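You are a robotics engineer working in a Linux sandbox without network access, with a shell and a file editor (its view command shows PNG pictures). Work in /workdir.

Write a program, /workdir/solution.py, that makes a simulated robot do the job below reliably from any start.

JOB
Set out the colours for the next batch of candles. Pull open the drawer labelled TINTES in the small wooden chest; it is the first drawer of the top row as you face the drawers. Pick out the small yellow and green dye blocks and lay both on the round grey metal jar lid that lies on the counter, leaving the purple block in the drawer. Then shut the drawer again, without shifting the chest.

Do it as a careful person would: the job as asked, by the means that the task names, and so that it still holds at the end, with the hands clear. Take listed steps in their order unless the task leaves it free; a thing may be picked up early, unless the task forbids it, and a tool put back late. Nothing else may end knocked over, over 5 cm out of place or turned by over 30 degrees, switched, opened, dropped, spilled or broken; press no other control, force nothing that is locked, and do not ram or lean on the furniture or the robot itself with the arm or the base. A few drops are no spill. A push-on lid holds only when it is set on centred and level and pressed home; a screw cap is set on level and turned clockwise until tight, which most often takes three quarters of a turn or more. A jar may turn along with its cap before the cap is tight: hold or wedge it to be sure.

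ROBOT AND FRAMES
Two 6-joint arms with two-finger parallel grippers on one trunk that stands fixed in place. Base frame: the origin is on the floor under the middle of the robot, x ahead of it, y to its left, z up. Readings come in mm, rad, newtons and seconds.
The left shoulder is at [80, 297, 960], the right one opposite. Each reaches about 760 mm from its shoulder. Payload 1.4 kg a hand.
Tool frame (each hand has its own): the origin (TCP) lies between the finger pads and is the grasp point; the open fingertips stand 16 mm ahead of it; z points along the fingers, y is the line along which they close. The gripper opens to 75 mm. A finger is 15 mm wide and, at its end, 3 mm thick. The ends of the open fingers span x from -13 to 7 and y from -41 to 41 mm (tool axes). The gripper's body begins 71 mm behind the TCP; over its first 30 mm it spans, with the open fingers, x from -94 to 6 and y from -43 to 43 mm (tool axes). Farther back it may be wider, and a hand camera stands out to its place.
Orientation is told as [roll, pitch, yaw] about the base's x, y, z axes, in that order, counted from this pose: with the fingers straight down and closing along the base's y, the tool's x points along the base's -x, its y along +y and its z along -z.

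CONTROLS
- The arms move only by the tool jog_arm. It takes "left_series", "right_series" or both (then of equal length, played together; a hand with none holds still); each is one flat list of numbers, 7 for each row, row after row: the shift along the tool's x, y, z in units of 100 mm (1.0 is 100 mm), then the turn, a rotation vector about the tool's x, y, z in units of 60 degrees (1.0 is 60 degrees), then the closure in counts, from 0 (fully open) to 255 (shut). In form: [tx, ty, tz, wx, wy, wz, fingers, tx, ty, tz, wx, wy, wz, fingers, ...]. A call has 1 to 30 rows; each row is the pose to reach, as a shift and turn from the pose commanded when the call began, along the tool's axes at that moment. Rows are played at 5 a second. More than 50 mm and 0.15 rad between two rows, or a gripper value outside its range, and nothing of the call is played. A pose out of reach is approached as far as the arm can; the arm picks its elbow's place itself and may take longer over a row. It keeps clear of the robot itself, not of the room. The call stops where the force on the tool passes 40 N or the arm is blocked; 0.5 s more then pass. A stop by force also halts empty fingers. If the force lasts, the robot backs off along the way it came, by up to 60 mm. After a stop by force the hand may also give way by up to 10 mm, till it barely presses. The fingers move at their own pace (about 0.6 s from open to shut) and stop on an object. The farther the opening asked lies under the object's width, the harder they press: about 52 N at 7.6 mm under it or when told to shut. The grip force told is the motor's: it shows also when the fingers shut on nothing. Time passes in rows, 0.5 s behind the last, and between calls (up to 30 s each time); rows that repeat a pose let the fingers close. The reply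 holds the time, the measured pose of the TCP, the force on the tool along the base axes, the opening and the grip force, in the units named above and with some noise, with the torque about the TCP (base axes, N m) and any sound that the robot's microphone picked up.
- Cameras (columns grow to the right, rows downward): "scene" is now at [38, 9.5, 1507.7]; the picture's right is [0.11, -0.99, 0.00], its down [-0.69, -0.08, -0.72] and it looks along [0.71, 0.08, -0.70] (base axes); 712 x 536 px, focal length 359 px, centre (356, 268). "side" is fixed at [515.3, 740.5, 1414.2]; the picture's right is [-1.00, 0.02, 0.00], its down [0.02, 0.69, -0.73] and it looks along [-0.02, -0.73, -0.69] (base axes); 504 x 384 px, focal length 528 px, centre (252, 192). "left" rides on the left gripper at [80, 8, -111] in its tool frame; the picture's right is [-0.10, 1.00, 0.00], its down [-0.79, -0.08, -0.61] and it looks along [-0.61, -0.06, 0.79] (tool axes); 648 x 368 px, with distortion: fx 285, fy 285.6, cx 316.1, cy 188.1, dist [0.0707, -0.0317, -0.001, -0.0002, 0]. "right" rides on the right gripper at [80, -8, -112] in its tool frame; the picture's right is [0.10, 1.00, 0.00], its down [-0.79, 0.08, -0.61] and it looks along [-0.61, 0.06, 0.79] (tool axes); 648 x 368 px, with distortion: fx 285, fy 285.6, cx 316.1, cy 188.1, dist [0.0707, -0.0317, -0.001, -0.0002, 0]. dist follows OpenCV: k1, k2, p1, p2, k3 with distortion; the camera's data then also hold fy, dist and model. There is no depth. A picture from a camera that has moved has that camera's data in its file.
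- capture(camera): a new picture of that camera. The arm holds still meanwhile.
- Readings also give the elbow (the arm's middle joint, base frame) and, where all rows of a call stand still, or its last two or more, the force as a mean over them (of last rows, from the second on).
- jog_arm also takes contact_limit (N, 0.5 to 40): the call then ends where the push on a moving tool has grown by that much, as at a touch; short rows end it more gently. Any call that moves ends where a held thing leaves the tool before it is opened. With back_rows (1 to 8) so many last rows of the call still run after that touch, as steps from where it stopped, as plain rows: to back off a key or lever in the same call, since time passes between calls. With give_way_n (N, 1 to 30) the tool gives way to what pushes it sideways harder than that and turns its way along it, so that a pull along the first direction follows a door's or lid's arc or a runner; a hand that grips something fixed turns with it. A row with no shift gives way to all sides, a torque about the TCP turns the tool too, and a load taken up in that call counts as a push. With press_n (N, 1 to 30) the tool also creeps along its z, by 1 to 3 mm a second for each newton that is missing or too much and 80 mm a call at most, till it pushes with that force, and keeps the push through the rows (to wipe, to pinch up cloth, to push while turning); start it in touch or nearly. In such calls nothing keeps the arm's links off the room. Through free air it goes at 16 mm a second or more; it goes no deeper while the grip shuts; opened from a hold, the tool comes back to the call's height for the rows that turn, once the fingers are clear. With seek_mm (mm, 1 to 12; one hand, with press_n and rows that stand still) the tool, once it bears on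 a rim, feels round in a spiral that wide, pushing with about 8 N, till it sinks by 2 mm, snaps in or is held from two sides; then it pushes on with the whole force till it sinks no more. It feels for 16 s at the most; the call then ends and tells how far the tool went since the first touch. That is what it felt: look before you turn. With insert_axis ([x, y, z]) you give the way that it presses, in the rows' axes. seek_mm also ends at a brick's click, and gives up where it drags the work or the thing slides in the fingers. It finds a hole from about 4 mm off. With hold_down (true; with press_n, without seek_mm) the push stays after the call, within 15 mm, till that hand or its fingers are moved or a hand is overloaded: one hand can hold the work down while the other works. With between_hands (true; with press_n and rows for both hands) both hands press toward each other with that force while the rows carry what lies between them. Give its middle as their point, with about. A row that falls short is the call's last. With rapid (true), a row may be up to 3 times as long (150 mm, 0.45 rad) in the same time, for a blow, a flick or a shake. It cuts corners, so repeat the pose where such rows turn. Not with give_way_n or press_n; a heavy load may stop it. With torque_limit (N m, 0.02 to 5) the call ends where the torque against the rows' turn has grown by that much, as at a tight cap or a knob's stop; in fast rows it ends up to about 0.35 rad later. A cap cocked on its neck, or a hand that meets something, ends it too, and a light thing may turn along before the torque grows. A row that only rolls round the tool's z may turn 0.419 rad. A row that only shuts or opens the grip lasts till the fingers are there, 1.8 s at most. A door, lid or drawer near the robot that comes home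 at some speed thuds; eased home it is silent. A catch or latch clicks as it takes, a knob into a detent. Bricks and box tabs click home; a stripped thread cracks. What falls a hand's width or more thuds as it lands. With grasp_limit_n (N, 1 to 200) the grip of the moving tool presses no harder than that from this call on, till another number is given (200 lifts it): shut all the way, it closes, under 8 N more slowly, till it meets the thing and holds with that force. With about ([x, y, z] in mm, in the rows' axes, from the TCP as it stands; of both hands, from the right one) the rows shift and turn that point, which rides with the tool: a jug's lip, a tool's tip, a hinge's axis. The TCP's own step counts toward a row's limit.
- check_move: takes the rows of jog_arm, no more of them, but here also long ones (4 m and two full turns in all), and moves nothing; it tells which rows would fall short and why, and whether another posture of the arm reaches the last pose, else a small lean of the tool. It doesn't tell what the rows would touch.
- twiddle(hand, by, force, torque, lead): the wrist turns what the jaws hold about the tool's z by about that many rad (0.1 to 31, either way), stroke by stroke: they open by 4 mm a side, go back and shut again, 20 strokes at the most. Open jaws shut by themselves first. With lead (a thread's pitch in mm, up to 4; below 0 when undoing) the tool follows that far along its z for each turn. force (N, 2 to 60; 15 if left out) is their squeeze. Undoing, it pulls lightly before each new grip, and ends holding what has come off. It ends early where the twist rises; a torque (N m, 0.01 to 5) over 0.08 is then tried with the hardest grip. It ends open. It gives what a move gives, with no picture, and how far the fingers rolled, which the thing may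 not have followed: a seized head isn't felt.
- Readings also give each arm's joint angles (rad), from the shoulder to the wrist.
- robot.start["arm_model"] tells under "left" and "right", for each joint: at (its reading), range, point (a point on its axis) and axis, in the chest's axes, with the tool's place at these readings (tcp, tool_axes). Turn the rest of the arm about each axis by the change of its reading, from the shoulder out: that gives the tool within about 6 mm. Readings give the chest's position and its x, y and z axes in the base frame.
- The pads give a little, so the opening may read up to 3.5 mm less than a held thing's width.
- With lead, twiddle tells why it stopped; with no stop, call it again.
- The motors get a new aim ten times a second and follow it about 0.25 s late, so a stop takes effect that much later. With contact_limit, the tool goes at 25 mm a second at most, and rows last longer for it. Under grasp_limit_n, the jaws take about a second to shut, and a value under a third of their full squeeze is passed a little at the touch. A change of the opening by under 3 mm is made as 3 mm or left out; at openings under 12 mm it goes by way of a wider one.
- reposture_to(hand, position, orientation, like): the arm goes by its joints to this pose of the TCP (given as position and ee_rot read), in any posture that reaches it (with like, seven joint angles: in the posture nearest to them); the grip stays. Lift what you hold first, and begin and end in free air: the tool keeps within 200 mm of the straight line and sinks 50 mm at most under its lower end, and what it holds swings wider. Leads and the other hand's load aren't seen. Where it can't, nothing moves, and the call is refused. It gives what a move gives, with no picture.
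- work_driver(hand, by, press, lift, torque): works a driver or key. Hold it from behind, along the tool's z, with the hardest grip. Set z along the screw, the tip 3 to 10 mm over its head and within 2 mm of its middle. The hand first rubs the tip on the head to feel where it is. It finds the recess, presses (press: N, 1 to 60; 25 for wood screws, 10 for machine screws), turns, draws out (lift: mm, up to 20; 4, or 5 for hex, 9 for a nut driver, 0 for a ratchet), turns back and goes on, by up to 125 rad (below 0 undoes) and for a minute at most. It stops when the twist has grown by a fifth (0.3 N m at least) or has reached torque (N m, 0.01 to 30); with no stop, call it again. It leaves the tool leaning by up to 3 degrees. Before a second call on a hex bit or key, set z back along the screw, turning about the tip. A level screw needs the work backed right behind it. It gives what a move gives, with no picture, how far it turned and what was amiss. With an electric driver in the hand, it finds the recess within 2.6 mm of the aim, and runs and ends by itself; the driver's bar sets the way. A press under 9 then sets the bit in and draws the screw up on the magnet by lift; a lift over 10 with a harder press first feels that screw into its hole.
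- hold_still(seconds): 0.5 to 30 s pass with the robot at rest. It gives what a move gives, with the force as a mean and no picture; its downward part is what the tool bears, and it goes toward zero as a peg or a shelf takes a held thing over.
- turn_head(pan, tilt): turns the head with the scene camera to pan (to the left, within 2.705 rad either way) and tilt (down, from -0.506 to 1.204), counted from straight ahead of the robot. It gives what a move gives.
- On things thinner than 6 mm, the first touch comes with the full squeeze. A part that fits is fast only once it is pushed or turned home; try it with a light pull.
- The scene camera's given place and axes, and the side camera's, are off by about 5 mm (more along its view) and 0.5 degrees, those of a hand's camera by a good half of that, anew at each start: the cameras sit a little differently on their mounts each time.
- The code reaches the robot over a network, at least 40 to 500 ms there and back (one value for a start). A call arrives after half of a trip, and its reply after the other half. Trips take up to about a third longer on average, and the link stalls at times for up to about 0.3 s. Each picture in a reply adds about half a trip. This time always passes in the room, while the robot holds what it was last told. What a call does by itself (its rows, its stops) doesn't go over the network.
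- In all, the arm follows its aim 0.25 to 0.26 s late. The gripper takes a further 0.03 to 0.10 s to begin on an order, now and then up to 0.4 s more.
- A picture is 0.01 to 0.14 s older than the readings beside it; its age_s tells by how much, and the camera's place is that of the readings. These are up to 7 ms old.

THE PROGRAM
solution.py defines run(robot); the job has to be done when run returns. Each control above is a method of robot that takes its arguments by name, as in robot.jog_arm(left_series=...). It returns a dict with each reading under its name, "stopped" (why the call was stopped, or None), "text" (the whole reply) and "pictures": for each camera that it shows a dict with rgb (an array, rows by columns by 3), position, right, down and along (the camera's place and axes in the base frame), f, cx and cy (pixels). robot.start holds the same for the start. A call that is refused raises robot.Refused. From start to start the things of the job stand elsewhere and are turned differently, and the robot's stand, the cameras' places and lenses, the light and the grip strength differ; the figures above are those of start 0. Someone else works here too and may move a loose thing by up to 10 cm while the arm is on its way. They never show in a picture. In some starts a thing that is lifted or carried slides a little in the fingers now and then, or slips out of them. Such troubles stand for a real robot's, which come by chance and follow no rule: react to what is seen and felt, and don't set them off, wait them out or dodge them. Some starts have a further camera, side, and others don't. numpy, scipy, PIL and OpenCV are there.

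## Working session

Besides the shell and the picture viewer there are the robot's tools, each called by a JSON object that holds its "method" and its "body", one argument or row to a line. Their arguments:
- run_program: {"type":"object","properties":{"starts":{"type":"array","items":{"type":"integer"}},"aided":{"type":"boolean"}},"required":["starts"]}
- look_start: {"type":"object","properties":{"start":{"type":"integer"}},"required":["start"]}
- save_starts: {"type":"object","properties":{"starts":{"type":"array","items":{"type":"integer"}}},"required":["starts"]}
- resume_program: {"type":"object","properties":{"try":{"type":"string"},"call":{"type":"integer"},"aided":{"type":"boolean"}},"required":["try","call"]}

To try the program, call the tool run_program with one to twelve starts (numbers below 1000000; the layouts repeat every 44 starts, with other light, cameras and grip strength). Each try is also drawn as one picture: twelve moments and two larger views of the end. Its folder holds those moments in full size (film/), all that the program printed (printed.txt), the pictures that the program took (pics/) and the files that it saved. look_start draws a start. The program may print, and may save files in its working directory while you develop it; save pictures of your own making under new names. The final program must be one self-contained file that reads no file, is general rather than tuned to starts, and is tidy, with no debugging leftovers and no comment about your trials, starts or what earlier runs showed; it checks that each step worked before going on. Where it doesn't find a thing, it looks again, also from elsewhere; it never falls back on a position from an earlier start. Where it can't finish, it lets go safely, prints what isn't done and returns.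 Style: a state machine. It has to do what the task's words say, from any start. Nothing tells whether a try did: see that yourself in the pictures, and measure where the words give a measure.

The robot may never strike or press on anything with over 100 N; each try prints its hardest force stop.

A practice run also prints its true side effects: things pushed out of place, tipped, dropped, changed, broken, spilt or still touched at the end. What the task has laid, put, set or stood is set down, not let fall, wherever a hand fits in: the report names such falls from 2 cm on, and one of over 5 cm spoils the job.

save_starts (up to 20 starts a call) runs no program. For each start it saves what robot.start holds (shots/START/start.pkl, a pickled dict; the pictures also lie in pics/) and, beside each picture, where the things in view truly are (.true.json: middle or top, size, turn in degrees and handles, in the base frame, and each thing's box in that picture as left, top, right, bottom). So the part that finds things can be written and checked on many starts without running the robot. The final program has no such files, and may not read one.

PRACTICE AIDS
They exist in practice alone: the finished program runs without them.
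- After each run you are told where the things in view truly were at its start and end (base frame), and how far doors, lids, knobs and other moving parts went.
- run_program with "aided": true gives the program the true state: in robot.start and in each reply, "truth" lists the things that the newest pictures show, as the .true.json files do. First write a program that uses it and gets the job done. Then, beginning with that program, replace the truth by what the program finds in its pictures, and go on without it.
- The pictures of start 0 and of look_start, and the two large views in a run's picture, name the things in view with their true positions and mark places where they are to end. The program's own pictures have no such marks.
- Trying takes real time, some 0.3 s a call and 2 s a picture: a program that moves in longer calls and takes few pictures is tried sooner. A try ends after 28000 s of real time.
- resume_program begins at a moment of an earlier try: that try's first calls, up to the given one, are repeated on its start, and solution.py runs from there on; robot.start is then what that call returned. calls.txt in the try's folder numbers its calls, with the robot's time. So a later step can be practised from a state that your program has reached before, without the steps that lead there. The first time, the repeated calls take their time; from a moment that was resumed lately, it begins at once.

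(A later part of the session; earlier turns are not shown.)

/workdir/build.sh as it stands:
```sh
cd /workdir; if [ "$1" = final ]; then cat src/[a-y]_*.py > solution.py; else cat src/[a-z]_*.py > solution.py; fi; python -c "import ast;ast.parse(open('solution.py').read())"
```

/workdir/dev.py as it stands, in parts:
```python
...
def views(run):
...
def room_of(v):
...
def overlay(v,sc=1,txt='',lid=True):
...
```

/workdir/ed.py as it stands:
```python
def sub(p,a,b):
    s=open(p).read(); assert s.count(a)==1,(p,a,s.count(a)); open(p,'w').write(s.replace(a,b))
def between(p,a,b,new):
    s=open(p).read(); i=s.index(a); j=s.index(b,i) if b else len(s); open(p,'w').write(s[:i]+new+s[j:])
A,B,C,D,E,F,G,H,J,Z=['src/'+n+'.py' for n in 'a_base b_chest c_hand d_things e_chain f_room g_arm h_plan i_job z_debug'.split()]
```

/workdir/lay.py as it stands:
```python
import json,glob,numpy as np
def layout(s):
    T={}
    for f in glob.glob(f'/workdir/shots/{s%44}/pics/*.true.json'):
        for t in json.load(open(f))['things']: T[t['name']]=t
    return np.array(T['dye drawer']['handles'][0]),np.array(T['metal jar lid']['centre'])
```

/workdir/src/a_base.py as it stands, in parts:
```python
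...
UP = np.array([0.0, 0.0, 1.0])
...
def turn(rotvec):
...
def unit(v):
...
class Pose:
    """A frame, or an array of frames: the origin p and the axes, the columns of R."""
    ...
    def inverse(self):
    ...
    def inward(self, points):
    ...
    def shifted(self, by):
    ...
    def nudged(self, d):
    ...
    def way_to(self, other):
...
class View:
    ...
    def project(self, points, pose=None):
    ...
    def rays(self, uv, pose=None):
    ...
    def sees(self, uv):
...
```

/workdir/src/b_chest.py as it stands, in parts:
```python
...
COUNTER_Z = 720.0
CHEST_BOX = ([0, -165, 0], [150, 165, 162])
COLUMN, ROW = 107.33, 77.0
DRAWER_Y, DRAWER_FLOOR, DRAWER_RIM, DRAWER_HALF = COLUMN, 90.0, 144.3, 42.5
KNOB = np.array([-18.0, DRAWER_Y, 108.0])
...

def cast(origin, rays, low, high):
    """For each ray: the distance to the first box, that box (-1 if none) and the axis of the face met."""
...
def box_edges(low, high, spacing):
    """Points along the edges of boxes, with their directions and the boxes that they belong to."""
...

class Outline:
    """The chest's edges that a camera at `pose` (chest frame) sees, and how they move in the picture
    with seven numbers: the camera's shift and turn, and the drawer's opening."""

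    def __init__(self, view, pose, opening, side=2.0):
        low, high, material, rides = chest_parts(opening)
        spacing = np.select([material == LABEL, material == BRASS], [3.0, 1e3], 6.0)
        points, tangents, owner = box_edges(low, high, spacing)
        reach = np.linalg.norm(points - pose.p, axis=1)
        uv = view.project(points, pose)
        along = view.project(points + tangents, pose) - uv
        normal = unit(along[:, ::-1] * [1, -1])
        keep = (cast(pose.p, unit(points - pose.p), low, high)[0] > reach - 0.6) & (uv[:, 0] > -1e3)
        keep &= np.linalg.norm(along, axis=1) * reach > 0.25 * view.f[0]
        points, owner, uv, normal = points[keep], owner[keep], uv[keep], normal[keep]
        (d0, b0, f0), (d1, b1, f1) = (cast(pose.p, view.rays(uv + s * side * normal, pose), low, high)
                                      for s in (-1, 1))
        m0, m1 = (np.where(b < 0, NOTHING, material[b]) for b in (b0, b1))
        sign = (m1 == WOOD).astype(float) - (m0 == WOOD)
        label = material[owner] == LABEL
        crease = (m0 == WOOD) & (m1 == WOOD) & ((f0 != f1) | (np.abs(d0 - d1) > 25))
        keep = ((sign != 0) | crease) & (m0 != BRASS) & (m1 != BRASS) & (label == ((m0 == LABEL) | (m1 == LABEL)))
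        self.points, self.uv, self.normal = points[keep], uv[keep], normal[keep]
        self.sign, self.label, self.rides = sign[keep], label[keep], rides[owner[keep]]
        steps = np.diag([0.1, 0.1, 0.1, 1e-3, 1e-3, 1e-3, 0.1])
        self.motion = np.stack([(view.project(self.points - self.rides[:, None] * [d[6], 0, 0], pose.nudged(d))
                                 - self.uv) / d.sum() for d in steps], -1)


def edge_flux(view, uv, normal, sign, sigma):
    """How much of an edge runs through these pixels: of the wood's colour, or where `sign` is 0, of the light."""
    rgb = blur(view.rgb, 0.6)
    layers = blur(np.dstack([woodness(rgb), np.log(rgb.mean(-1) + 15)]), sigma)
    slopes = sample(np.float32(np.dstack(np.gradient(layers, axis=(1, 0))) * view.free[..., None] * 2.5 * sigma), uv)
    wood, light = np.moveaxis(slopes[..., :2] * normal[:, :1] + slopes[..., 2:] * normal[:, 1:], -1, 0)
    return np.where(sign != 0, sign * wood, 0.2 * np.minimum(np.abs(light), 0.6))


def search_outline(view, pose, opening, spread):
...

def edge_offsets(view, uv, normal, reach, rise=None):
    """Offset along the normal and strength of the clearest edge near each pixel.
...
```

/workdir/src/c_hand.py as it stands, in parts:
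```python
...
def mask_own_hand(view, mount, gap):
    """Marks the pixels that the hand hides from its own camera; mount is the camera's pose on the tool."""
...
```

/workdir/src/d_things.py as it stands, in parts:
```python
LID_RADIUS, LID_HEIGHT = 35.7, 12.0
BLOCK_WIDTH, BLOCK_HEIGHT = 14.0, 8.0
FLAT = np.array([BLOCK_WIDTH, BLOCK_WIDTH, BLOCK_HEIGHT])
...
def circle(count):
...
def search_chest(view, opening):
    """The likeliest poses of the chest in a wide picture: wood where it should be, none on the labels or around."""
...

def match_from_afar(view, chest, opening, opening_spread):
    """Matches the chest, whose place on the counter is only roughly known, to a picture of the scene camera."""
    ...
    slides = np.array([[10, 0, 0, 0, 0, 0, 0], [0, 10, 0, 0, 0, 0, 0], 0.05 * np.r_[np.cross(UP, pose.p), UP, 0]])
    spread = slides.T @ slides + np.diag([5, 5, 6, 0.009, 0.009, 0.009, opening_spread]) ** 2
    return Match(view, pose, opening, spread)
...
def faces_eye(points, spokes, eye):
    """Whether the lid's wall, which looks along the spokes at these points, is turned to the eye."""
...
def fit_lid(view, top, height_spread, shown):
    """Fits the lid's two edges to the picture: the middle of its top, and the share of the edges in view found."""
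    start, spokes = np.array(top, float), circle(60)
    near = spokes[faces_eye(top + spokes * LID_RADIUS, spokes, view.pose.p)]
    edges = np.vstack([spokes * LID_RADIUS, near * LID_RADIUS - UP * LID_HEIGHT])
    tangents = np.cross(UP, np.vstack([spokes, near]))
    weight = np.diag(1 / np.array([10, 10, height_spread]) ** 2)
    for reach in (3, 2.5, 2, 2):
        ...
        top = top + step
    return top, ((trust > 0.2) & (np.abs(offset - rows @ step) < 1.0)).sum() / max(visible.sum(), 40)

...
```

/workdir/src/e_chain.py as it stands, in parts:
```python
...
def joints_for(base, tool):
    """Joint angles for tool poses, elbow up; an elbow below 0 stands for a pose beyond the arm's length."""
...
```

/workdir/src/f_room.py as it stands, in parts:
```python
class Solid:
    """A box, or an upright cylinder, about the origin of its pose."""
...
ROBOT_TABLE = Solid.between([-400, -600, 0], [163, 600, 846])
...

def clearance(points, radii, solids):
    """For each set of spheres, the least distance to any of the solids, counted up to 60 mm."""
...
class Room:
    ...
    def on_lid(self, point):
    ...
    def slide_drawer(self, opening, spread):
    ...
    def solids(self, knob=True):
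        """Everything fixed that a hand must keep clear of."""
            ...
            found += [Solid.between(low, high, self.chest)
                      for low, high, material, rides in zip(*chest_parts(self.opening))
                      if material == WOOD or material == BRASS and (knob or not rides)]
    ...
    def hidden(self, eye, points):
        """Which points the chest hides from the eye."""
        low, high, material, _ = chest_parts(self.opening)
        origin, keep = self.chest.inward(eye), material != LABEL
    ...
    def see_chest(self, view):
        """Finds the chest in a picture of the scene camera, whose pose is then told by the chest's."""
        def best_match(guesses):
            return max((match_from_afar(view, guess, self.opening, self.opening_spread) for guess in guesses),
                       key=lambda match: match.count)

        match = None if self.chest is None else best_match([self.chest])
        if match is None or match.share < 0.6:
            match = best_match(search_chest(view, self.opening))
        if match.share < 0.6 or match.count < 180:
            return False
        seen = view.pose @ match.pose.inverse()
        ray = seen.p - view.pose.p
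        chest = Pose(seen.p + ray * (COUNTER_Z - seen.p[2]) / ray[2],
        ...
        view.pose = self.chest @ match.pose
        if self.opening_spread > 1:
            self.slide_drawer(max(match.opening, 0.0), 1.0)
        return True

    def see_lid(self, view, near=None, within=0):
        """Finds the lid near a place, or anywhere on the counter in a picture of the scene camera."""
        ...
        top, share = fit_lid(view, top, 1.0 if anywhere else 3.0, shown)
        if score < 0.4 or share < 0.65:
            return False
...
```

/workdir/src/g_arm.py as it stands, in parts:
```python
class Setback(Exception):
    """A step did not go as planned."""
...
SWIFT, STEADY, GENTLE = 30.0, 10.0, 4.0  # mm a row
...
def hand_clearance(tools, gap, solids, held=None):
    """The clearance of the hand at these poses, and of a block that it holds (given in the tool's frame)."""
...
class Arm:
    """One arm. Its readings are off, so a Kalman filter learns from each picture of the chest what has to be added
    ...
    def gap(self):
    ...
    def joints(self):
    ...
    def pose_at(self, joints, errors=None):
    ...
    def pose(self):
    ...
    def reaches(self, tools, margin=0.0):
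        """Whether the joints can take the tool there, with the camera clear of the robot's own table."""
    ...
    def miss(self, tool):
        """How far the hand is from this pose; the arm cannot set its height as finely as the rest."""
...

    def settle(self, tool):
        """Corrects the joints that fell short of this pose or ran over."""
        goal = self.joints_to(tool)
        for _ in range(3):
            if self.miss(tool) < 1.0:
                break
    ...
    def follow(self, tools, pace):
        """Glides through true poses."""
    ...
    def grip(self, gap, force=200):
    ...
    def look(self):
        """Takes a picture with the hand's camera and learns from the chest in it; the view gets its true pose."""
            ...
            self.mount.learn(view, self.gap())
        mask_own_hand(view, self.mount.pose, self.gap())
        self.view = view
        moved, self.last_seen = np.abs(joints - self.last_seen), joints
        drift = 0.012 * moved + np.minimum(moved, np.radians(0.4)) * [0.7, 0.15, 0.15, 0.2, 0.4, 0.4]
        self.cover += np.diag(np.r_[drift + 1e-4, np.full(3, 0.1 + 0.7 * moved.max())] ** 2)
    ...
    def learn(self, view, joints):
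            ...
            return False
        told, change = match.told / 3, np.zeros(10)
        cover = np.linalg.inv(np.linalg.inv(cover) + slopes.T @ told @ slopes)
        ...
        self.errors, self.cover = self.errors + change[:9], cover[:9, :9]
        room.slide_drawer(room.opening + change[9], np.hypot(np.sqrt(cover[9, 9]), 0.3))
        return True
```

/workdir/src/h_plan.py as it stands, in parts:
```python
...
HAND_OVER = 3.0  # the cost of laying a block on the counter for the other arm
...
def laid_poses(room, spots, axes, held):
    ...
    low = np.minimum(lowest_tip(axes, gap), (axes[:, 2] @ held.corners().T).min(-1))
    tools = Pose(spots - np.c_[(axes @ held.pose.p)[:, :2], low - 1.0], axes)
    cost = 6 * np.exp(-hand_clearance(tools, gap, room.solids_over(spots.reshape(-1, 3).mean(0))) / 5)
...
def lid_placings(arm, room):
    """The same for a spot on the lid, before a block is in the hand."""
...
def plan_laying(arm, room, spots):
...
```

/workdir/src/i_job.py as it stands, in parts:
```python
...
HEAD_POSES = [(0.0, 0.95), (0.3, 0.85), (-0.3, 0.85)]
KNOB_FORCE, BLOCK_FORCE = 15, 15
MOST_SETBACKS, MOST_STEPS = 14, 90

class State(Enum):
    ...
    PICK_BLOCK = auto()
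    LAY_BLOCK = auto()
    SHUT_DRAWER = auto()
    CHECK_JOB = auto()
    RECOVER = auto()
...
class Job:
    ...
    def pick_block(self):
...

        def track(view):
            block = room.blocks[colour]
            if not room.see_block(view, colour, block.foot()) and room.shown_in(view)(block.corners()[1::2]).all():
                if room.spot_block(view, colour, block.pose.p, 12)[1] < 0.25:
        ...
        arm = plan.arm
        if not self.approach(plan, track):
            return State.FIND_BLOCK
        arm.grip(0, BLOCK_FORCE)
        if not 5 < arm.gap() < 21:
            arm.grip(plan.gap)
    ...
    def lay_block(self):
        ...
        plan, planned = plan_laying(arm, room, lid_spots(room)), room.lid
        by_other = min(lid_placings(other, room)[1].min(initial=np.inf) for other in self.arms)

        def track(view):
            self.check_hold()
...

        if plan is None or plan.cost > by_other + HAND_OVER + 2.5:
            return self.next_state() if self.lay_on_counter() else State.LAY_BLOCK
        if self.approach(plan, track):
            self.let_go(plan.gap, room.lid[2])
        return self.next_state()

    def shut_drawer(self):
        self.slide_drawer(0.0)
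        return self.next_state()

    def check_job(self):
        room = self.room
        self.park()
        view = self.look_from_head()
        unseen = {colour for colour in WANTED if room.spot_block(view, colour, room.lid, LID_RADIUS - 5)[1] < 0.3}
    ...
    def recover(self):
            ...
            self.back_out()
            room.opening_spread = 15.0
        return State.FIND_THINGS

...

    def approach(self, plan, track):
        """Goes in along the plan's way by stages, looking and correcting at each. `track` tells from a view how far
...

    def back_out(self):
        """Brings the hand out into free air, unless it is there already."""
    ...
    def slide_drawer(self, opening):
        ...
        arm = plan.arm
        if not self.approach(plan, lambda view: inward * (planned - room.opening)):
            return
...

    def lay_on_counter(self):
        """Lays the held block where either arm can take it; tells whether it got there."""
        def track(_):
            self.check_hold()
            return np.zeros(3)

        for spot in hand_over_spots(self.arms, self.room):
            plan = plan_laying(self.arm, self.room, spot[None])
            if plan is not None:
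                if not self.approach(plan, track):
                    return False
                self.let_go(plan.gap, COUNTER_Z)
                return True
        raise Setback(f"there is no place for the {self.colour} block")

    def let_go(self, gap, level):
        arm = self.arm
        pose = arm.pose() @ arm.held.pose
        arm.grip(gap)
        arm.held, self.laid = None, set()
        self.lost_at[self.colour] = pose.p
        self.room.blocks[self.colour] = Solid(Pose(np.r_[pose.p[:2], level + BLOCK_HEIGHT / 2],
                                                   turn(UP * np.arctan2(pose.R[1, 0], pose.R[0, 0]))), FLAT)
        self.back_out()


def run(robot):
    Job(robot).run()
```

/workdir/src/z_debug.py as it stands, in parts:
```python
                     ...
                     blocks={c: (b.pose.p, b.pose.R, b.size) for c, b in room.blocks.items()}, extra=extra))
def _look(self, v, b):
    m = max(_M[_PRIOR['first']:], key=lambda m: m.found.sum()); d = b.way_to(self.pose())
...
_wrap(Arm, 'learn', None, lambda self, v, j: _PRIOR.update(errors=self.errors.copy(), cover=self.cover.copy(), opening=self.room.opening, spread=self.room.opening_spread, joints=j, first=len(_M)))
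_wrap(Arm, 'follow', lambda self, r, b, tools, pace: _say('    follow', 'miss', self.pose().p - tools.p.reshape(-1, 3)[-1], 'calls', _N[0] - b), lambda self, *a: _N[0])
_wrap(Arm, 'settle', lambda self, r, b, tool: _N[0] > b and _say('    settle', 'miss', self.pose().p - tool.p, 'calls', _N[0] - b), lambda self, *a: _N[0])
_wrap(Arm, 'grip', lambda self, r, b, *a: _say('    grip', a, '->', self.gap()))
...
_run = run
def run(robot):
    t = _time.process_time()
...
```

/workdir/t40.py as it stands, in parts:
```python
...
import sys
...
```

```bash
cd /workdir && python - <<'E'
from ed import *
between(B,'DRAWER_Y, DRAWER_FLOOR','def cast(','''DRAWER_Y, DRAWER_FLOOR, DRAWER_RIM, DRAWER_HALF, DRAWER_TRAVEL = COLUMN, 90.0, 144.7, 42.9, 100.0
KNOB = np.array([-18.0, DRAWER_Y, 108.0])
NOTHING, WOOD, LABEL, BRASS = 0, 1, 2, 3
Parts = namedtuple("Parts", "low high material rides rounding")


def chest_parts(opening):
    """Boxes: their corners, their material, whether they ride with the dye drawer, the radius of their edges."""
    parts = [(*CHEST_BOX, WOOD, False, 0.6)]
    for column in (-1, 0, 1):
        for row in (0, 1):
            y, z, rides = column * COLUMN, row * ROW, (column, row) == (1, 1)
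            parts += [([-3.9, y - 48.5, z + 8.9], [1.9, y + 48.5, z + 75.6], WOOD, rides, 0.3),
                      ([-4.4, y - 30, z + 53.5], [-4.3, y + 30, z + 67.5], LABEL, rides, 0),
                      ([-22, y - 9, z + 22], [-13, y + 9, z + 40], BRASS, rides, 0),
                      ([-13, y - 4.5, z + 26.5], [-4, y + 4.5, z + 35.5], BRASS, rides, 0)]
    y, half, rim = DRAWER_Y, DRAWER_HALF, DRAWER_RIM
    parts += [([1, y + half, 86], [130, y + half + 4, rim], WOOD, True, 2),
              ([1, y - half - 4, 86], [130, y - half, rim], WOOD, True, 2),
              ([1, y - half, 86], [4.5, y + half, rim], WOOD, True, 2),
              ([1, y - half, 86], [130, y + half, DRAWER_FLOOR], WOOD, True, 0)]
    low, high, material, rides, rounding = (np.array(column) for column in zip(*parts))
    out = rides[:, None] * [opening, 0, 0]
    return Parts(low - out, high - out, material, rides, rounding)


''')
between(B,'class Outline:','def edge_flux','''class Outline:
    """The chest's edges that a camera at `pose` (chest frame) sees, and how they move in the picture
    with seven numbers: the camera's shift and turn, and the drawer's opening."""

    def __init__(self, view, pose, opening, side=2.0):
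        low, high, material, rides, rounding = chest_parts(opening)
        away = np.linalg.norm(pose.p - pose.p.clip(low, high), axis=1)
        spacing = np.select([material == LABEL, material == BRASS], [3.0, np.inf], np.clip(away / 25, 3.0, 6.0))
        points, tangents, owner = box_edges(low, high, spacing)
        reach = np.linalg.norm(points - pose.p, axis=1)
        uv = view.project(points, pose)
        onward = view.project(points + tangents, pose) - uv
        normal = unit(onward[:, ::-1] * [1, -1])
        i = np.flatnonzero((np.abs(uv / view.centre - 1) < 1.3).all(1)
                           & (np.linalg.norm(onward, axis=1) * reach > 0.25 * view.f[0]))
        i = i[cast(pose.p, unit(points[i] - pose.p), low, high)[0] > reach[i] - 0.6]
        points, tangents, owner, uv, normal = points[i], tangents[i], owner[i], uv[i], normal[i]
        corner = 1.0 * np.isclose(points, high[owner]) - np.isclose(points, low[owner])
        graze = unit(np.cross(tangents, points - pose.p))
        graze *= np.sign((graze * corner).sum(1, keepdims=True))
        skyline = (graze * corner >= 0).all(1)
        points = points + rounding[owner, None] * (np.where(skyline[:, None], graze, unit(corner)) - corner)
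        (d0, b0, f0), (d1, b1, f1) = (cast(pose.p, view.rays(uv + s * side * normal, pose), low, high)
                                      for s in (-1, 1))
        m0, m1 = (np.where(b < 0, NOTHING, material[b]) for b in (b0, b1))
        sign = (m1 == WOOD).astype(float) - (m0 == WOOD)
        label = material[owner] == LABEL
        crease = (m0 == WOOD) & (m1 == WOOD) & ((f0 != f1) | (np.abs(d0 - d1) > 25))
        keep = ((sign != 0) | crease) & (m0 != BRASS) & (m1 != BRASS) & (label == ((m0 == LABEL) | (m1 == LABEL)))
        keep &= skyline | (rounding[owner] < 1)
        self.points, self.uv, self.normal = points[keep], view.project(points[keep], pose), normal[keep]
        self.sign, self.label, self.rides = sign[keep], label[keep], rides[owner[keep]]
        steps = np.diag([0.1, 0.1, 0.1, 1e-3, 1e-3, 1e-3, 0.1])
        self.motion = np.stack([(view.project(self.points - self.rides[:, None] * [d[6], 0, 0], pose.nudged(d))
                                 - self.uv) / d.sum() for d in steps], -1)


''')
sub(B,'def edge_offsets','''def search_opening(view, pose):
    """The opening of the drawer that fits the picture best, for a camera whose pose is known."""
    def fit(opening):
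        line = Outline(view, pose, opening)
        return (edge_flux(view, line.uv, line.normal, line.sign, 1.5) - 0.04 * view.sees(line.uv)).sum()

    return max(np.arange(0, DRAWER_TRAVEL + 1, 2.5), key=fit)


def edge_offsets''')
sub(F,"for low, high, material, rides in zip(*chest_parts(self.opening))","for low, high, material, rides, _ in zip(*chest_parts(self.opening))")
sub(F,"low, high, material, _ = chest_parts(self.opening)","low, high, material = chest_parts(self.opening)[:3]")
E
cat > t45.py <<'E'
from dev import *
import sys
for run in sys.argv[1:]:
    out=[]
    for n,v in views(run).items():
        if v.d['name']!='scene' or v.d['chest'] is None: continue
        r=room_of(v); t=time.time(); o=search_opening(v,r.chest.inverse()@v.pose); m=match_from_afar(v,r.chest,o,2.0)
        out.append('%d: %.0f>%.1f>%.1f (%d %.2f)'%(n,r.opening,o,m.opening,m.count,m.share))
        if len(out)>=9: break
    print(run,' | '.join(out),'%.1fs'%(time.time()-t))
E
python t45.py runs/016_start* runs/009_start28
```

```text
runs/016_start0 5: 0>0.0>1.3 (480 0.95) | 127: 1>0.0>1.2 (480 0.95) 1.3s
runs/016_start1 4: 0>0.0>1.3 (499 0.98) | 106: 96>97.5>96.6 (456 0.97) | 113: 96>97.5>96.6 (456 0.97) | 124: 96>97.5>96.6 (457 0.97) | 137: 96>97.5>96.6 (456 0.97) | 150: 96>97.5>96.6 (459 0.98) | 163: 96>97.5>96.6 (458 0.98) | 176: 96>97.5>96.6 (456 0.97) | 189: 96>97.5>96.6 (456 0.97) 1.3s
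runs/016_start11 4: 0>0.0>0.0 (491 0.94) | 229: 0>0.0>-0.1 (491 0.94) 1.3s
runs/016_start23 4: 0>0.0>0.0 (384 0.88) | 29: 9>42.5>42.9 (398 0.93) | 62: 52>52.5>52.3 (415 0.95) | 77: 4>52.5>52.2 (417 0.95) | 96: 39>95.0>96.1 (382 0.91) | 122: 39>97.5>98.7 (384 0.91) | 142: 39>97.5>98.5 (395 0.94) | 168: 39>97.5>98.4 (390 0.93) | 189: 39>97.5>98.5 (382 0.91) 1.3s
runs/016_start3 4: 0>0.0>0.2 (502 0.93) | 97: 90>90.0>90.4 (483 0.95) | 125: 97>97.5>96.1 (484 0.95) | 155: 96>95.0>95.5 (484 0.94) | 176: 96>95.0>95.5 (481 0.94) | 178: 96>95.0>95.5 (480 0.94) | 216: 96>95.0>95.5 (482 0.94) | 269: 96>97.5>96.3 (480 0.94) | 271: 96>97.5>96.3 (482 0.94) 1.3s
runs/016_start6 4: 0>0.0>-0.2 (365 0.73) | 62: 99>97.5>98.7 (389 0.80) | 70: 99>97.5>98.7 (386 0.79) | 75: 98>97.5>98.6 (393 0.81) | 77: 98>97.5>98.6 (393 0.81) | 93: 99>97.5>98.6 (393 0.81) | 95: 99>97.5>98.6 (389 0.80) | 111: 99>97.5>98.6 (390 0.80) | 113: 99>97.5>98.6 (392 0.80) 1.3s
runs/009_start28 4: 0>0.0>0.7 (534 0.99) | 164: 94>92.5>92.0 (506 0.99) | 298: 93>20.0>20.1 (318 0.63) | 311: 93>20.0>20.2 (322 0.64) | 324: 93>20.0>19.9 (288 0.64) | 367: 93>37.5>37.5 (301 0.67) | 369: 93>37.5>37.5 (317 0.64) | 382: 93>100.0>100.8 (278 0.54) | 384: 93>100.0>100.2 (258 0.51) 1.3s
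```

```bash
cd /workdir && python - <<'E'
from ed import *
# --- lid
between(D,'    start, spokes = np.array(top, float), circle(60)','    weight = np.diag(1 / np.array([10, 10','''    start, spokes = np.array(top, float), circle(60)
    edges = spokes * LID_RADIUS
    edges[faces_eye(top + edges, spokes, view.pose.p), 2] = -LID_HEIGHT
    tangents = np.cross(UP, spokes)
''')
sub(D,'''"""Fits the lid's two edges to the picture: the middle of its top, and the share of the edges in view found."""''','''"""Fits the lid's outline to the picture: the middle of its top, and the share of the outline in view found."""''')
sub(D,'max(visible.sum(), 40)','max(visible.sum(), 30)')
sub(F,'if score < 0.4 or share < 0.65:','if score < 0.4 or score + share < 1.1:')
# --- table
sub(F,'def clearance(points','''def mask_table(view):
    """Marks the pixels that the robot's own table hides."""
    rows, columns = view.free.shape
    uv = np.dstack(np.meshgrid(np.arange(0, columns, 4), np.arange(0, rows, 4))) + 1.5
    corners = ROBOT_TABLE.corners()
    met = cast(view.pose.p, view.rays(uv).reshape(-1, 3), corners[:1], corners[-1:] + [8, 0, 4])[1]
    view.free = view.free * cv2.resize(np.float32(met < 0).reshape(uv.shape[:2]), (columns, rows))


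def clearance(points''')
between(F,'        def best_match(guesses):','        seen = view.pose @ match.pose.inverse()','''        def best_match(guesses):
            return max((match_from_afar(view, guess, self.opening) for guess in guesses), key=lambda m: m.count)

        mask_table(view)
        match = None if self.chest is None else best_match([self.chest])
        if match is None or match.share < 0.6:
            match = best_match(search_chest(view, self.opening))
        match = match_from_afar(view, view.pose @ match.pose.inverse(), search_opening(view, match.pose))
        if match.share < 0.7 or match.count < 180:
            return False
''')
sub(F,'''        if self.opening_spread > 1:
            self.slide_drawer(max(match.opening, 0.0), 1.0)
''','''        if abs(match.opening - self.opening) > 2.5:
            self.slide_drawer(max(match.opening, 0.0), 1.5)
''')
sub(D,'def match_from_afar(view, chest, opening, opening_spread):','def match_from_afar(view, chest, opening):')
sub(D,'0.009, opening_spread])','0.009, 1.5])')
# --- arm
between(G,'        mask_own_hand(view, self.mount.pose, self.gap())','        moved, self.last_seen','''        mask_own_hand(view, self.mount.pose, self.gap())
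        self.view, view.pose = copy(view), self.pose_at(joints) @ self.mount.pose
        mask_table(view)
''')
sub(G,'''        told, change = match.told / 3''','''        riding = match.line.rides & view.sees(match.line.uv)
        if riding.sum() > 40 and match.found[riding].mean() < 0.2:
            raise Setback("the drawer is not where it was seen")
        told, change = match.told / 3''')
sub(G,'np.hypot(np.sqrt(cover[9, 9]), 0.3))','np.hypot(np.sqrt(cover[9, 9]), 0.2))')
sub(G,'''    def settle(self, tool):
        """Corrects the joints that fell short of this pose or ran over."""''','''    def settle(self, tool, tolerance):
        """Corrects the joints that fell short of this pose or ran over."""''')
sub(G,'if self.miss(tool) < 1.0:','if self.miss(tool) < tolerance:')
# --- job
between(J,'    def approach(self','    def back_out','''    def approach(self, plan, track, last_stops):
        """Goes in along the plan's way by stops (step, tolerance), looking and correcting at each. `track` tells from
        a view how far the goal has moved, or None. Returns the goal, or None with the hand back in free air."""
        arm, way, shift = plan.arm, plan.way, np.zeros(3)
        self.travel(arm, way[-1])
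        if arm.held is None:
            arm.grip(plan.gap)
        here = len(way.p) - 1
        for stop, tolerance in [(here, 8.0)] + [(8, 5.0)] * (here > 12) + last_stops:
            if stop < here:
                arm.follow(way[stop:here][::-1].shifted(shift), STEADY if stop > 2 else GENTLE)
            here = stop
            for _ in range(3):
                arm.settle(way[stop].shifted(shift), tolerance / 2)
                shift = track(arm.look())
                if shift is None or np.linalg.norm(shift) > 14 or not arm.reaches(way.shifted(shift), -0.05).all():
                    return self.back_out()
                if arm.miss(way[stop].shifted(shift)) < tolerance:
                    break
            if arm.miss(way[stop].shifted(shift)) > tolerance + 3:
                raise Setback(f"the {arm.side} hand does not get where it should")
        return way[0].shifted(shift)

''')
sub(J,'''        if not self.approach(plan, track):
            return State.FIND_BLOCK
        arm.grip(0, BLOCK_FORCE)
''','''        goal = self.approach(plan, track, [(3, 2.0), (1, 2.0)])
        if goal is None:
            return State.FIND_BLOCK
        arm.follow(goal.shifted(-TOUCH * UP), GENTLE)
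        arm.grip(0, BLOCK_FORCE)
        room.opening_spread = 2.0
''')
sub(J,'KNOB_FORCE, BLOCK_FORCE = 15, 15\n','KNOB_FORCE, BLOCK_FORCE = 15, 30\nTOUCH = 2.5  # mm past the surface: the soft arm then rests its fingertips on it, and the hold is as deep as can be\n')
between(J,'''        def track(view):
            self.check_hold()
            if room.see_lid''','    def shut_drawer','''        if plan is None or plan.cost > by_other + HAND_OVER + 2.5:
            self.lay_on_counter()
        elif not self.set_down(plan, lambda view: room.lid - planned if room.see_lid(view, planned, 20) else None):
            return State.FIND_LID
        return self.next_state()

    def find_lid(self):
        room = self.room
        around = room.lid + 110 * circle(8)
        if room.see_lid(self.arm.look(), room.lid, 130) or room.see_lid(self.survey(around), room.lid, 130):
            return self.next_state()
        return State.FIND_THINGS

''')
sub(J,'    LAY_BLOCK = auto()\n','    LAY_BLOCK = auto()\n    FIND_LID = auto()\n')
sub(J,"            room.opening_spread = 15.0\n","")
sub(J,"if not self.approach(plan, lambda view: inward * (planned - room.opening)):","if self.approach(plan, lambda view: inward * (planned - room.opening), [(3, 2.0), (0, 2.0)]) is None:")
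between(J,'    def lay_on_counter','def run(robot)','''    def lay_on_counter(self):
        """Lays the held block where either arm can take it."""
        for spot in hand_over_spots(self.arms, self.room):
            plan = plan_laying(self.arm, self.room, spot[None])
            if plan is not None and self.set_down(plan, lambda view: np.zeros(3)):
                return
        raise Setback(f"there is no place for the {self.colour} block")

    def set_down(self, plan, track):
        """Brings the held block down as planned and lets go of it; tells whether it got there."""
        arm, room = self.arm, self.room
        goal = self.approach(plan, track, [(3, 4.0)])
        if goal is None:
            return False
        arm.follow(goal, GENTLE)
        self.check_hold()
        pose = arm.pose() @ arm.held.pose
        arm.grip(plan.gap)
        arm.held, self.laid, self.lost_at[self.colour] = None, set(), pose.p
        level = room.lid[2] if room.on_lid(pose.p) else COUNTER_Z
        room.blocks[self.colour] = Solid(Pose(np.r_[pose.p[:2], level + BLOCK_HEIGHT / 2],
                                              turn(UP * np.arctan2(pose.R[1, 0], pose.R[0, 0]))), FLAT)
        self.back_out()
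        return True


''')
sub(J,'''        by_other = min(lid_placings(other, room)[1].min(initial=np.inf) for other in self.arms)

''','''        by_other = min(lid_placings(other, room)[1].min(initial=np.inf) for other in self.arms)
''')
sub(H,'low - 1.0], axes)','low - 0.5], axes)')
# --- debug
between(Z,"def _look(self","_wrap(Arm, 'follow'","""def _look(self):
    b = self.pose(); err = ''
    try: return _look0(self)
    except Setback as e: err = 'FAILED'; raise
    finally:
        v = _PRIOR['view']; m = max(_M[_PRIOR['first']:], key=lambda m: m.found.sum()); d = b.way_to(self.pose()); ri = m.line.rides & v.sees(m.line.uv)
        _say('   look', _N[0], self.side[0], self.room.chest.inward(self.pose().p), _ang(self.pose()), 'n', m.count, '%.2f' % m.share, 'ride %d/%d' % (m.found[ri].sum(), ri.sum()), 'corr', d[:3], '%.1f deg' % np.degrees(np.linalg.norm(d[3:])), 'op %.1f' % self.room.opening, err or ('' if self.sure else 'UNSURE'))
        _keep(v, self.side, self.room, dict(uv=m.line.uv, found=m.found, sign=m.line.sign, joints=self.joints(), errors=self.errors.copy(), told=m.told, cam=(m.pose.p, m.pose.R), mount=(self.mount.pose.p, self.mount.pose.R), gap=self.gap(), count=m.count, share=m.share, prior={k: x for k, x in _PRIOR.items() if k != 'view'}, side=self.side, held=self.held is not None))
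_look0, Arm.look = Arm.look, _look
_wrap(Arm, 'learn', None, lambda self, v, j: _PRIOR.update(view=v, errors=self.errors.copy(), cover=self.cover.copy(), opening=self.room.opening, spread=self.room.opening_spread, joints=j, first=len(_M)))
def _play(self, tools, **k):
    if len(tools.p) > 3 and self.room.chest is not None and 'grasp_limit_n' not in k:
        T = self.pose_at(joints_for(self.base, tools)); c = hand_clearance(T, self.gap(), self.room.solids(), self.held)
        _say('      rows', self.side[0], 'clear', np.round(c[::max(1, len(c) // 10)]).astype(int), 'min %.1f at' % c.min(), self.room.chest.inward(T.p[c.argmin()]))
_wrap(Arm, 'play', None, _play)
""")
sub(Z,"lambda self, r, b, tool: _N[0] > b","lambda self, r, b, tool, t: _N[0] > b")
E
sh build.sh; python t41.py | tail -1 | cut -c1-900; python t40.py | awk '$9>0.3 || $10>0.3' | awk '{print $1,$(NF-13),$(NF-12),$(NF-11),$(NF-10),$(NF-9),$(NF-8)}' | head -0; sed -i 's/016_start\*/016_start*/' t45.py
```

```text
1: 0.30 0.53 e601 | 2: 0.57 1.00 e2 | 3: 0.46 0.77 e3 | 5: 0.39 0.72 e1 | 6: 0.60 0.95 e3 | 8: 0.52 0.92 e2 | 9: 0.54 0.88 e3 | 10: 0.31 0.57 e132 | 12: 0.35 0.52 e78 | 16: 0.54 0.90 e1 | 17: 0.66 1.00 e2 | 19: 0.42 0.78 e2 | 20: 0.72 0.98 e0 | 22: 0.60 1.00 e1 | 23: 0.68 0.98 e1 | 25: 0.56 1.00 e1 | 26: 0.25 0.52 e85 | 27: 0.41 0.72 e283 | 29: 0.42 0.87 e1 | 31: 0.63 0.83 e3 | 32: 0.38 0.59 e150 | 33: 0.63 1.00 e3 | 34: 0.44 0.58 e224 | 35: 0.61 1.00 e1 | 37: 0.30 0.63 e247 | 38: 0.61 0.95 e1 | 39: 0.32 0.48 e144 | 40: 0.65 0.97 e2 | 42: 0.30 0.40 e275 | 46: 0.61 1.00 e3 | 47: 0.31 0.50 e178
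```

{"method": "run_program", "body": {
  "starts": [1,3,6,23]
}}

```text
start 1: the program ran to its end; ended at 365 s after 187 calls; force stops 0; side effects: none; picture: runs/017_start1/film.png
truly, at the start (base frame, mm): dye drawer middle [649.0, -24.0, 830.0], slid to 0.0 (shut 0.0, open 100.0); metal jar lid middle [556.0, 206.0, 726.0], turned -112.0 degrees; tag drawer middle [649.0, -238.0, 830.0], slid to 0.0 (shut 0.0, open 100.0)
truly, at the end (base frame, mm): dye drawer middle [649.0, -24.0, 830.0], slid to -0.0 (shut 0.0, open 100.0); wax dye block middle [571.0, 198.0, 736.0], turned -121.0 degrees; metal jar lid middle [556.0, 206.0, 726.0], turned -112.0 degrees; wax dye block middle [555.0, 223.0, 736.0], turned 160.0 degrees; black hot plate dial middle [641.0, 525.0, 786.0], turned to 0.0 degrees (shut 0.0, open 180.0); tag drawer middle [649.0, -238.0, 830.0], slid to 0.0 (shut 0.0, open 100.0)
truly, parts that move: dye drawer slides from 0 (shut) to 100 (open) mm: 0 at the start, 0 to 100 on the way, -0 at the end; tag drawer slides from 0 (shut) to 100 (open) mm: 0 at the start, 0 to 0 on the way, 0 at the end; black hot plate dial turns from 0 (shut) to 180 (open) degrees: 0 at the start, 0 to 0 on the way, 0 at the end; clip drawer slides from 0 (shut) to 100 (open) mm: 0 at the start, 0 to 0 on the way, 0 at the end; wick drawer slides from 0 (shut) to 100 (open) mm: 0 at the start, 0 to 0 on the way, 0 at the end; cork drawer slides from 0 (shut) to 100 (open) mm: 0 at the start, 0 to 0 on the way, 0 at the end; sundries drawer slides from 0 (shut) to 100 (open) mm: 0 at the start, 0 to 0 on the way, 0 at the end
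Done: the yellow and the green block lie on the lid, and the drawer is shut.
FT OD FB PB LB FB PB LB FB FB PB LB FB FB PB LB FB FB SD CJ | calls 187 pics 53 cpu 31

start 3: the program ran to its end; ended at 450 s after 254 calls; force stops 0; side effects: none; picture: runs/017_start3/film.png
truly, at the start (base frame, mm): dye drawer middle [617.0, -73.0, 830.0], slid to 0.0 (shut 0.0, open 100.0); metal jar lid middle [567.0, 184.0, 726.0], turned -37.0 degrees; flat brush middle [604.0, 330.0, 757.0], turned -170.0 degrees; tag drawer middle [617.0, -287.0, 830.0], slid to 0.0 (shut 0.0, open 100.0); sundries drawer middle [617.0, -287.0, 753.0], slid to 0.0 (shut 0.0, open 100.0); clip drawer middle [617.0, -73.0, 753.0], slid to 0.0 (shut 0.0, open 100.0); black hot plate dial middle [541.0, 525.0, 786.0], turned to 0.0 degrees (shut 0.0, open 180.0); long plywood board middle [645.0, -725.0, 729.0], turned -93.0 degrees
truly, at the end (base frame, mm): dye drawer middle [617.0, -73.0, 830.0], slid to 0.2 (shut 0.0, open 100.0); wax dye block middle [555.0, 180.0, 736.0], turned 61.0 degrees; metal jar lid middle [567.0, 184.0, 726.0], turned -37.0 degrees; wax dye block middle [570.0, 202.0, 736.0], turned -80.0 degrees; black hot plate dial middle [541.0, 525.0, 786.0], turned to 0.0 degrees (shut 0.0, open 180.0); flat brush middle [604.0, 330.0, 757.0], turned -170.0 degrees; tag drawer middle [617.0, -287.0, 830.0], slid to 0.0 (shut 0.0, open 100.0); rounded board middle [430.0, 665.0, 736.0], turned -93.0 degrees; melting pot middle [670.0, 525.0, 896.0], turned -105.0 degrees; sundries drawer middle [617.0, -287.0, 753.0], slid to 0.0 (shut 0.0, open 100.0); wick drawer middle [617.0, -180.0, 830.0], slid to 0.0 (shut 0.0, open 100.0)
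truly, parts that move: dye drawer slides from 0 (shut) to 100 (open) mm: 0 at the start, 0 to 97.7 on the way, 0.2 at the end; tag drawer slides from 0 (shut) to 100 (open) mm: 0 at the start, 0 to 0 on the way, 0 at the end; sundries drawer slides from 0 (shut) to 100 (open) mm: 0 at the start, 0 to 0 on the way, 0 at the end; clip drawer slides from 0 (shut) to 100 (open) mm: 0 at the start, 0 to 0 on the way, 0 at the end; black hot plate dial turns from 0 (shut) to 180 (open) degrees: 0 at the start, 0 to 0 on the way, 0 at the end; wick drawer slides from 0 (shut) to 100 (open) mm: 0 at the start, 0 to 0 on the way, 0 at the end; cork drawer slides from 0 (shut) to 100 (open) mm: 0 at the start, 0 to 0 on the way, 0 at the end
Done: the yellow and the green block lie on the lid, and the drawer is shut.
FT OD FB PB LB FB PB LB FB FB PB LB FL LB FL LB FL LB FL LB FL LB FL LB FL LB FL LB FL LB FL LB FL LB FL LB FB FB PB LB FB FB SD CJ | calls 254 pics 87 cpu 44

start 6: the program ran to its end; ended at 238 s after 144 calls; force stops 0; side effects: none; picture: runs/017_start6/film.png
truly, at the start (base frame, mm): dye drawer middle [430.0, -123.0, 830.0], slid to 0.0 (shut 0.0, open 100.0); metal jar lid middle [464.0, 151.0, 726.0], turned -71.0 degrees; wick drawer middle [430.0, -230.0, 830.0], slid to 0.0 (shut 0.0, open 100.0); small drawer chest middle [451.0, -230.0, 801.0], turned -90.0 degrees; tag drawer middle [430.0, -337.0, 830.0], slid to 0.0 (shut 0.0, open 100.0); cork drawer middle [430.0, -230.0, 753.0], slid to 0.0 (shut 0.0, open 100.0); clip drawer middle [430.0, -123.0, 753.0], slid to 0.0 (shut 0.0, open 100.0); sundries drawer middle [430.0, -337.0, 753.0], slid to 0.0 (shut 0.0, open 100.0); flat brush middle [654.0, 279.0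, 757.0], turned -170.0 degrees
truly, at the end (base frame, mm): dye drawer middle [430.0, -123.0, 830.0], slid to 0.4 (shut 0.0, open 100.0); wax dye block middle [444.0, 161.0, 736.0], turned -20.0 degrees; metal jar lid middle [464.0, 151.0, 726.0], turned -71.0 degrees; wax dye block middle [480.0, 148.0, 736.0], turned 30.0 degrees; tag drawer middle [430.0, -337.0, 830.0], slid to 0.0 (shut 0.0, open 100.0); sundries drawer middle [430.0, -337.0, 753.0], slid to 0.0 (shut 0.0, open 100.0); wick drawer middle [430.0, -230.0, 830.0], slid to 0.0 (shut 0.0, open 100.0); small drawer chest middle [451.0, -230.0, 801.0], turned -90.0 degrees; cork drawer middle [430.0, -230.0, 753.0], slid to 0.0 (shut 0.0, open 100.0); cork stopper middle [461.0, -242.0, 742.0], turned -90.0 degrees; black hot plate dial middle [591.0, 475.0, 786.0], turned to 0.0 degrees (shut 0.0, open 180.0); rounded board middle [480.0, 615.0, 736.0], turned -93.0 degrees; clip drawer middle [430.0, -123.0, 753.0], slid to 0.0 (shut 0.0, open 100.0); flat brush middle [654.0, 279.0, 757.0], turned -170.0 degrees
truly, parts that move: dye drawer slides from 0 (shut) to 100 (open) mm: 0 at the start, 0 to 98.8 on the way, 0.4 at the end; wick drawer slides from 0 (shut) to 100 (open) mm: 0 at the start, 0 to 0 on the way, 0 at the end; tag drawer slides from 0 (shut) to 100 (open) mm: 0 at the start, 0 to 0 on the way, 0 at the end; cork drawer slides from 0 (shut) to 100 (open) mm: 0 at the start, 0 to 0 on the way, 0 at the end; clip drawer slides from 0 (shut) to 100 (open) mm: 0 at the start, 0 to 0 on the way, 0 at the end; sundries drawer slides from 0 (shut) to 100 (open) mm: 0 at the start, 0 to 0 on the way, 0 at the end; black hot plate dial turns from 0 (shut) to 180 (open) degrees: 0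 at the start, 0 to 0 on the way, 0 at the end
Done: the yellow and the green block lie on the lid, and the drawer is shut.
FT OD FB PB LB FB FB PB LB FL LB FL LB FB FB SD CJ | calls 144 pics 47 cpu 26

start 23: the program ran to its end; ended at 266 s after 143 calls; force stops 0; side effects: none; picture: runs/017_start23/film.png
truly, at the start (base frame, mm): dye drawer middle [375.0, -73.0, 830.0], slid to 0.0 (shut 0.0, open 100.0); metal jar lid middle [382.0, 230.0, 726.0], turned 116.0 degrees; tag drawer middle [375.0, -287.0, 830.0], slid to 0.0 (shut 0.0, open 100.0); sundries drawer middle [375.0, -287.0, 753.0], slid to 0.0 (shut 0.0, open 100.0); wick drawer middle [375.0, -180.0, 830.0], slid to 0.0 (shut 0.0, open 100.0); small drawer chest middle [396.0, -180.0, 801.0], turned -90.0 degrees; cork drawer middle [375.0, -180.0, 753.0], slid to 0.0 (shut 0.0, open 100.0); clip drawer middle [375.0, -73.0, 753.0], slid to 0.0 (shut 0.0, open 100.0); long plywood board middle [645.0, -725.0, 729.0], turned -93.0 degrees; flat brush middle [604.0, 329.0, 757.0], turned -170.0 degrees
truly, at the end (base frame, mm): dye drawer middle [375.0, -73.0, 830.0], slid to -0.0 (shut 0.0, open 100.0); metal jar lid middle [382.0, 230.0, 726.0], turned 116.0 degrees; wax dye block middle [399.0, 230.0, 736.0], turned -30.0 degrees; tag drawer middle [375.0, -287.0, 830.0], slid to 0.0 (shut 0.0, open 100.0); sundries drawer middle [375.0, -287.0, 753.0], slid to 0.0 (shut 0.0, open 100.0); wick drawer middle [375.0, -180.0, 830.0], slid to 0.0 (shut 0.0, open 100.0); small drawer chest middle [396.0, -180.0, 801.0], turned -90.0 degrees; black hot plate dial middle [541.0, 525.0, 786.0], turned to 0.0 degrees (shut 0.0, open 180.0); cork drawer middle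 [375.0, -180.0, 753.0], slid to 0.0 (shut 0.0, open 100.0); cork stopper middle [406.0, -192.0, 742.0], turned -90.0 degrees; flat brush middle [604.0, 329.0, 757.0], turned -170.0 degrees; rounded board middle [430.0, 665.0, 736.0], turned -93.0 degrees; melting pot middle [670.0, 525.0, 896.0], turned -105.0 degrees
truly, parts that move: dye drawer slides from 0 (shut) to 100 (open) mm: 0 at the start, 0 to 98.4 on the way, -0 at the end; tag drawer slides from 0 (shut) to 100 (open) mm: 0 at the start, 0 to 0 on the way, 0 at the end; sundries drawer slides from 0 (shut) to 100 (open) mm: 0 at the start, 0 to 0 on the way, 0 at the end; wick drawer slides from 0 (shut) to 100 (open) mm: 0 at the start, 0 to 0 on the way, 0 at the end; cork drawer slides from 0 (shut) to 100 (open) mm: 0 at the start, 0 to 0 on the way, 0 at the end; clip drawer slides from 0 (shut) to 100 (open) mm: 0 at the start, 0 to 0 on the way, 0 at the end; black hot plate dial turns from 0 (shut) to 180 (open) degrees: 0 at the start, 0 to 0 on the way, 0 at the end
OPEN_DRAWER: the drawer did not follow the hand
Done: the yellow and the green block lie on the lid, and the drawer is shut.
FT OD R FT OD FB PB LB FB FB PB LB FL LB FL LB FL LB FB FB SD CJ | calls 143 pics 52 cpu 31
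```

```bash
cd /workdir && ev(){ grep -v "^      \(call\|rows\)" runs/$1/events.txt | cut -c1-160; }; ev 017_start3 | grep -m1 -B14 -A8 "== find_lid"; echo; ev 017_start23 | grep -m1 -B8 "!!"; echo;  ev 017_start23 | grep -m1 -B10 "== find_lid"; echo;  ev 017_start6 | grep -m1 -B10 "== find_lid"
```

```text
    follow miss [-0.9 -0.5  2.1] calls 1
    grip (0, 30) -> 13.3
    follow miss [ 0.  -0.7 -3.2] calls 1
== lay_block yellow call 94 t 195.5
  plan_laying right c6.0 [560.4 145.6 751.9] (60 -55 -10) g23 n11
   look 97 r [ -5.9 344.4  85.4] (60 -55 -10) n 0 0.00 ride 0/0 corr [0. 0. 0.] 0.0 deg op 93.8 UNSURE
     search_lid [575.2 177.  732. ] 0.59
     fit_lid [572.  168.7 736.4] 0.91
    follow miss [0.6 0.7 4.2] calls 1
    settle miss [-0.3  0.7  1.8] calls 2
   look 101 r [ -8.7 345.9  52.6] (60 -55 -10) n 0 0.00 ride 0/0 corr [0. 0. 0.] 0.0 deg op 93.8 UNSURE
     search_lid [575.2 179.  732. ] 0.43
     fit_lid [577.4 180.2 731.6] 0.42
    follow miss [-0.7 -1.1 -6. ] calls 1
== find_lid yellow call 102 t 210.0
   look 103 r [ -9.4 344.8  96.6] (60 -55 -10) n 0 0.00 ride 0/0 corr [0. 0. 0.] 0.0 deg op 93.8 UNSURE
     search_lid [578.  180.7 732. ] 0.58
     fit_lid [574.5 172.1 736.6] 0.76
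== lay_block yellow call 103 t 210.0
  plan_laying right c3.7 [559.8 150.7 756. ] (60 -55 -10) g23 n11
   look 105 r [ -5.4 349.   86.9] (60 -55 -10) n 0 0.00 ride 0/0 corr [0. 0. 0.] 0.0 deg op 93.8 UNSURE
     search_lid [576.5 178.1 732. ] 0.58
     fit_lid [574.1 172.6 735.5] 0.75

    follow miss [0.7 0.3 1.4] calls 1
    settle miss [0.1 0.6 0.4] calls 3
   look 19 l [-25.2 109.3 115.1] (0 -35 0) n 250 1.00 ride 24/24 corr [ 1.9  1.3 -0.4] 0.2 deg op -0.0 
    settle miss [0.1 0.4 0.3] calls 1
   look 21 l [-27.1 108.1 115. ] (0 -35 0) n 252 0.99 ride 22/23 corr [-0.   0.4 -0.3] 0.1 deg op -0.1 
    grip (0, 15) -> 17.3
    follow miss [ 3.4 -0.1  0.9] calls 1
   look 24 l [-72.9 107.4 116.8] (-0 -36 -0) n 115 0.57 ride 21/40 corr [0. 0. 0.] 0.0 deg op 44.5 UNSURE
!! OPEN_DRAWER: the drawer did not follow the hand

== lay_block yellow call 87 t 176.2
  plan_laying left c0.5 [368.1 229.8 750.7] (-0 -5 0) g23 n11
   look 90 l [ 51.4 406.8  82.9] (0 -6 -0) n 28 0.97 ride 0/0 corr [ 6.1 -4.4  3.7] 1.1 deg op 96.2 
     search_lid [383.7 229.8 732. ] 0.65
     fit_lid [386.5 227.5 731.3] 0.85
    follow miss [0.3 0.2 0.3] calls 1
   look 92 l [ 47.6 407.1  44.2] (-0 -5 -0) n 16 0.94 ride 0/0 corr [0. 0. 0.] 0.0 deg op 96.2 UNSURE
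     search_lid [379.7 225.8 732. ] 0.65
     fit_lid [380.6 225.7 732. ] 0.45
    follow miss [ 1.  -0.1 -0.2] calls 1
== find_lid yellow call 93 t 189.6

== lay_block yellow call 92 t 161.3
  plan_laying left c0.8 [449.5 167.5 747.4] (-20 0 0) g23 n11
   look 95 l [ 72.9 386.4  77.8] (-21 -1 -0) n 27 0.82 ride 0/0 corr [ 1.7 -7.1  3. ] 0.8 deg op 96.2 
     search_lid [461.4 155.7 732. ] 0.68
     fit_lid [463.9 154.7 734.1] 0.63
    follow miss [0.3 1.7 0.5] calls 1
   look 97 l [ 73.3 389.5  47.8] (-20 -0 -0) n 30 0.97 ride 0/0 corr [0.1 0.4 0.3] 0.2 deg op 96.2 
     search_lid [461.4 155.7 732. ] 0.62
     fit_lid [461.4 155.6 732.7] 0.36
    follow miss [-0.8  0.6 -1.5] calls 1
== find_lid yellow call 98 t 173.2
```

```bash
cd /workdir && cat > t46.py <<'E'
from dev import *
import sys
ims=[]
for a in sys.argv[1:]:
    run,n=a.split(':'); ims.append(cv2.resize(overlay(views('runs/'+run)[int(n)],txt=a),(648,368)))
while len(ims)%2: ims.append(ims[0]*0)
cv2.imwrite('/tmp/o.png',np.vstack([np.hstack(ims[i:i+2]) for i in range(0,len(ims),2)]))
E
python t46.py 017_start3:97 017_start3:101 017_start23:92 017_start6:97 017_start23:24 017_start23:90
```

```text
(no output)
```

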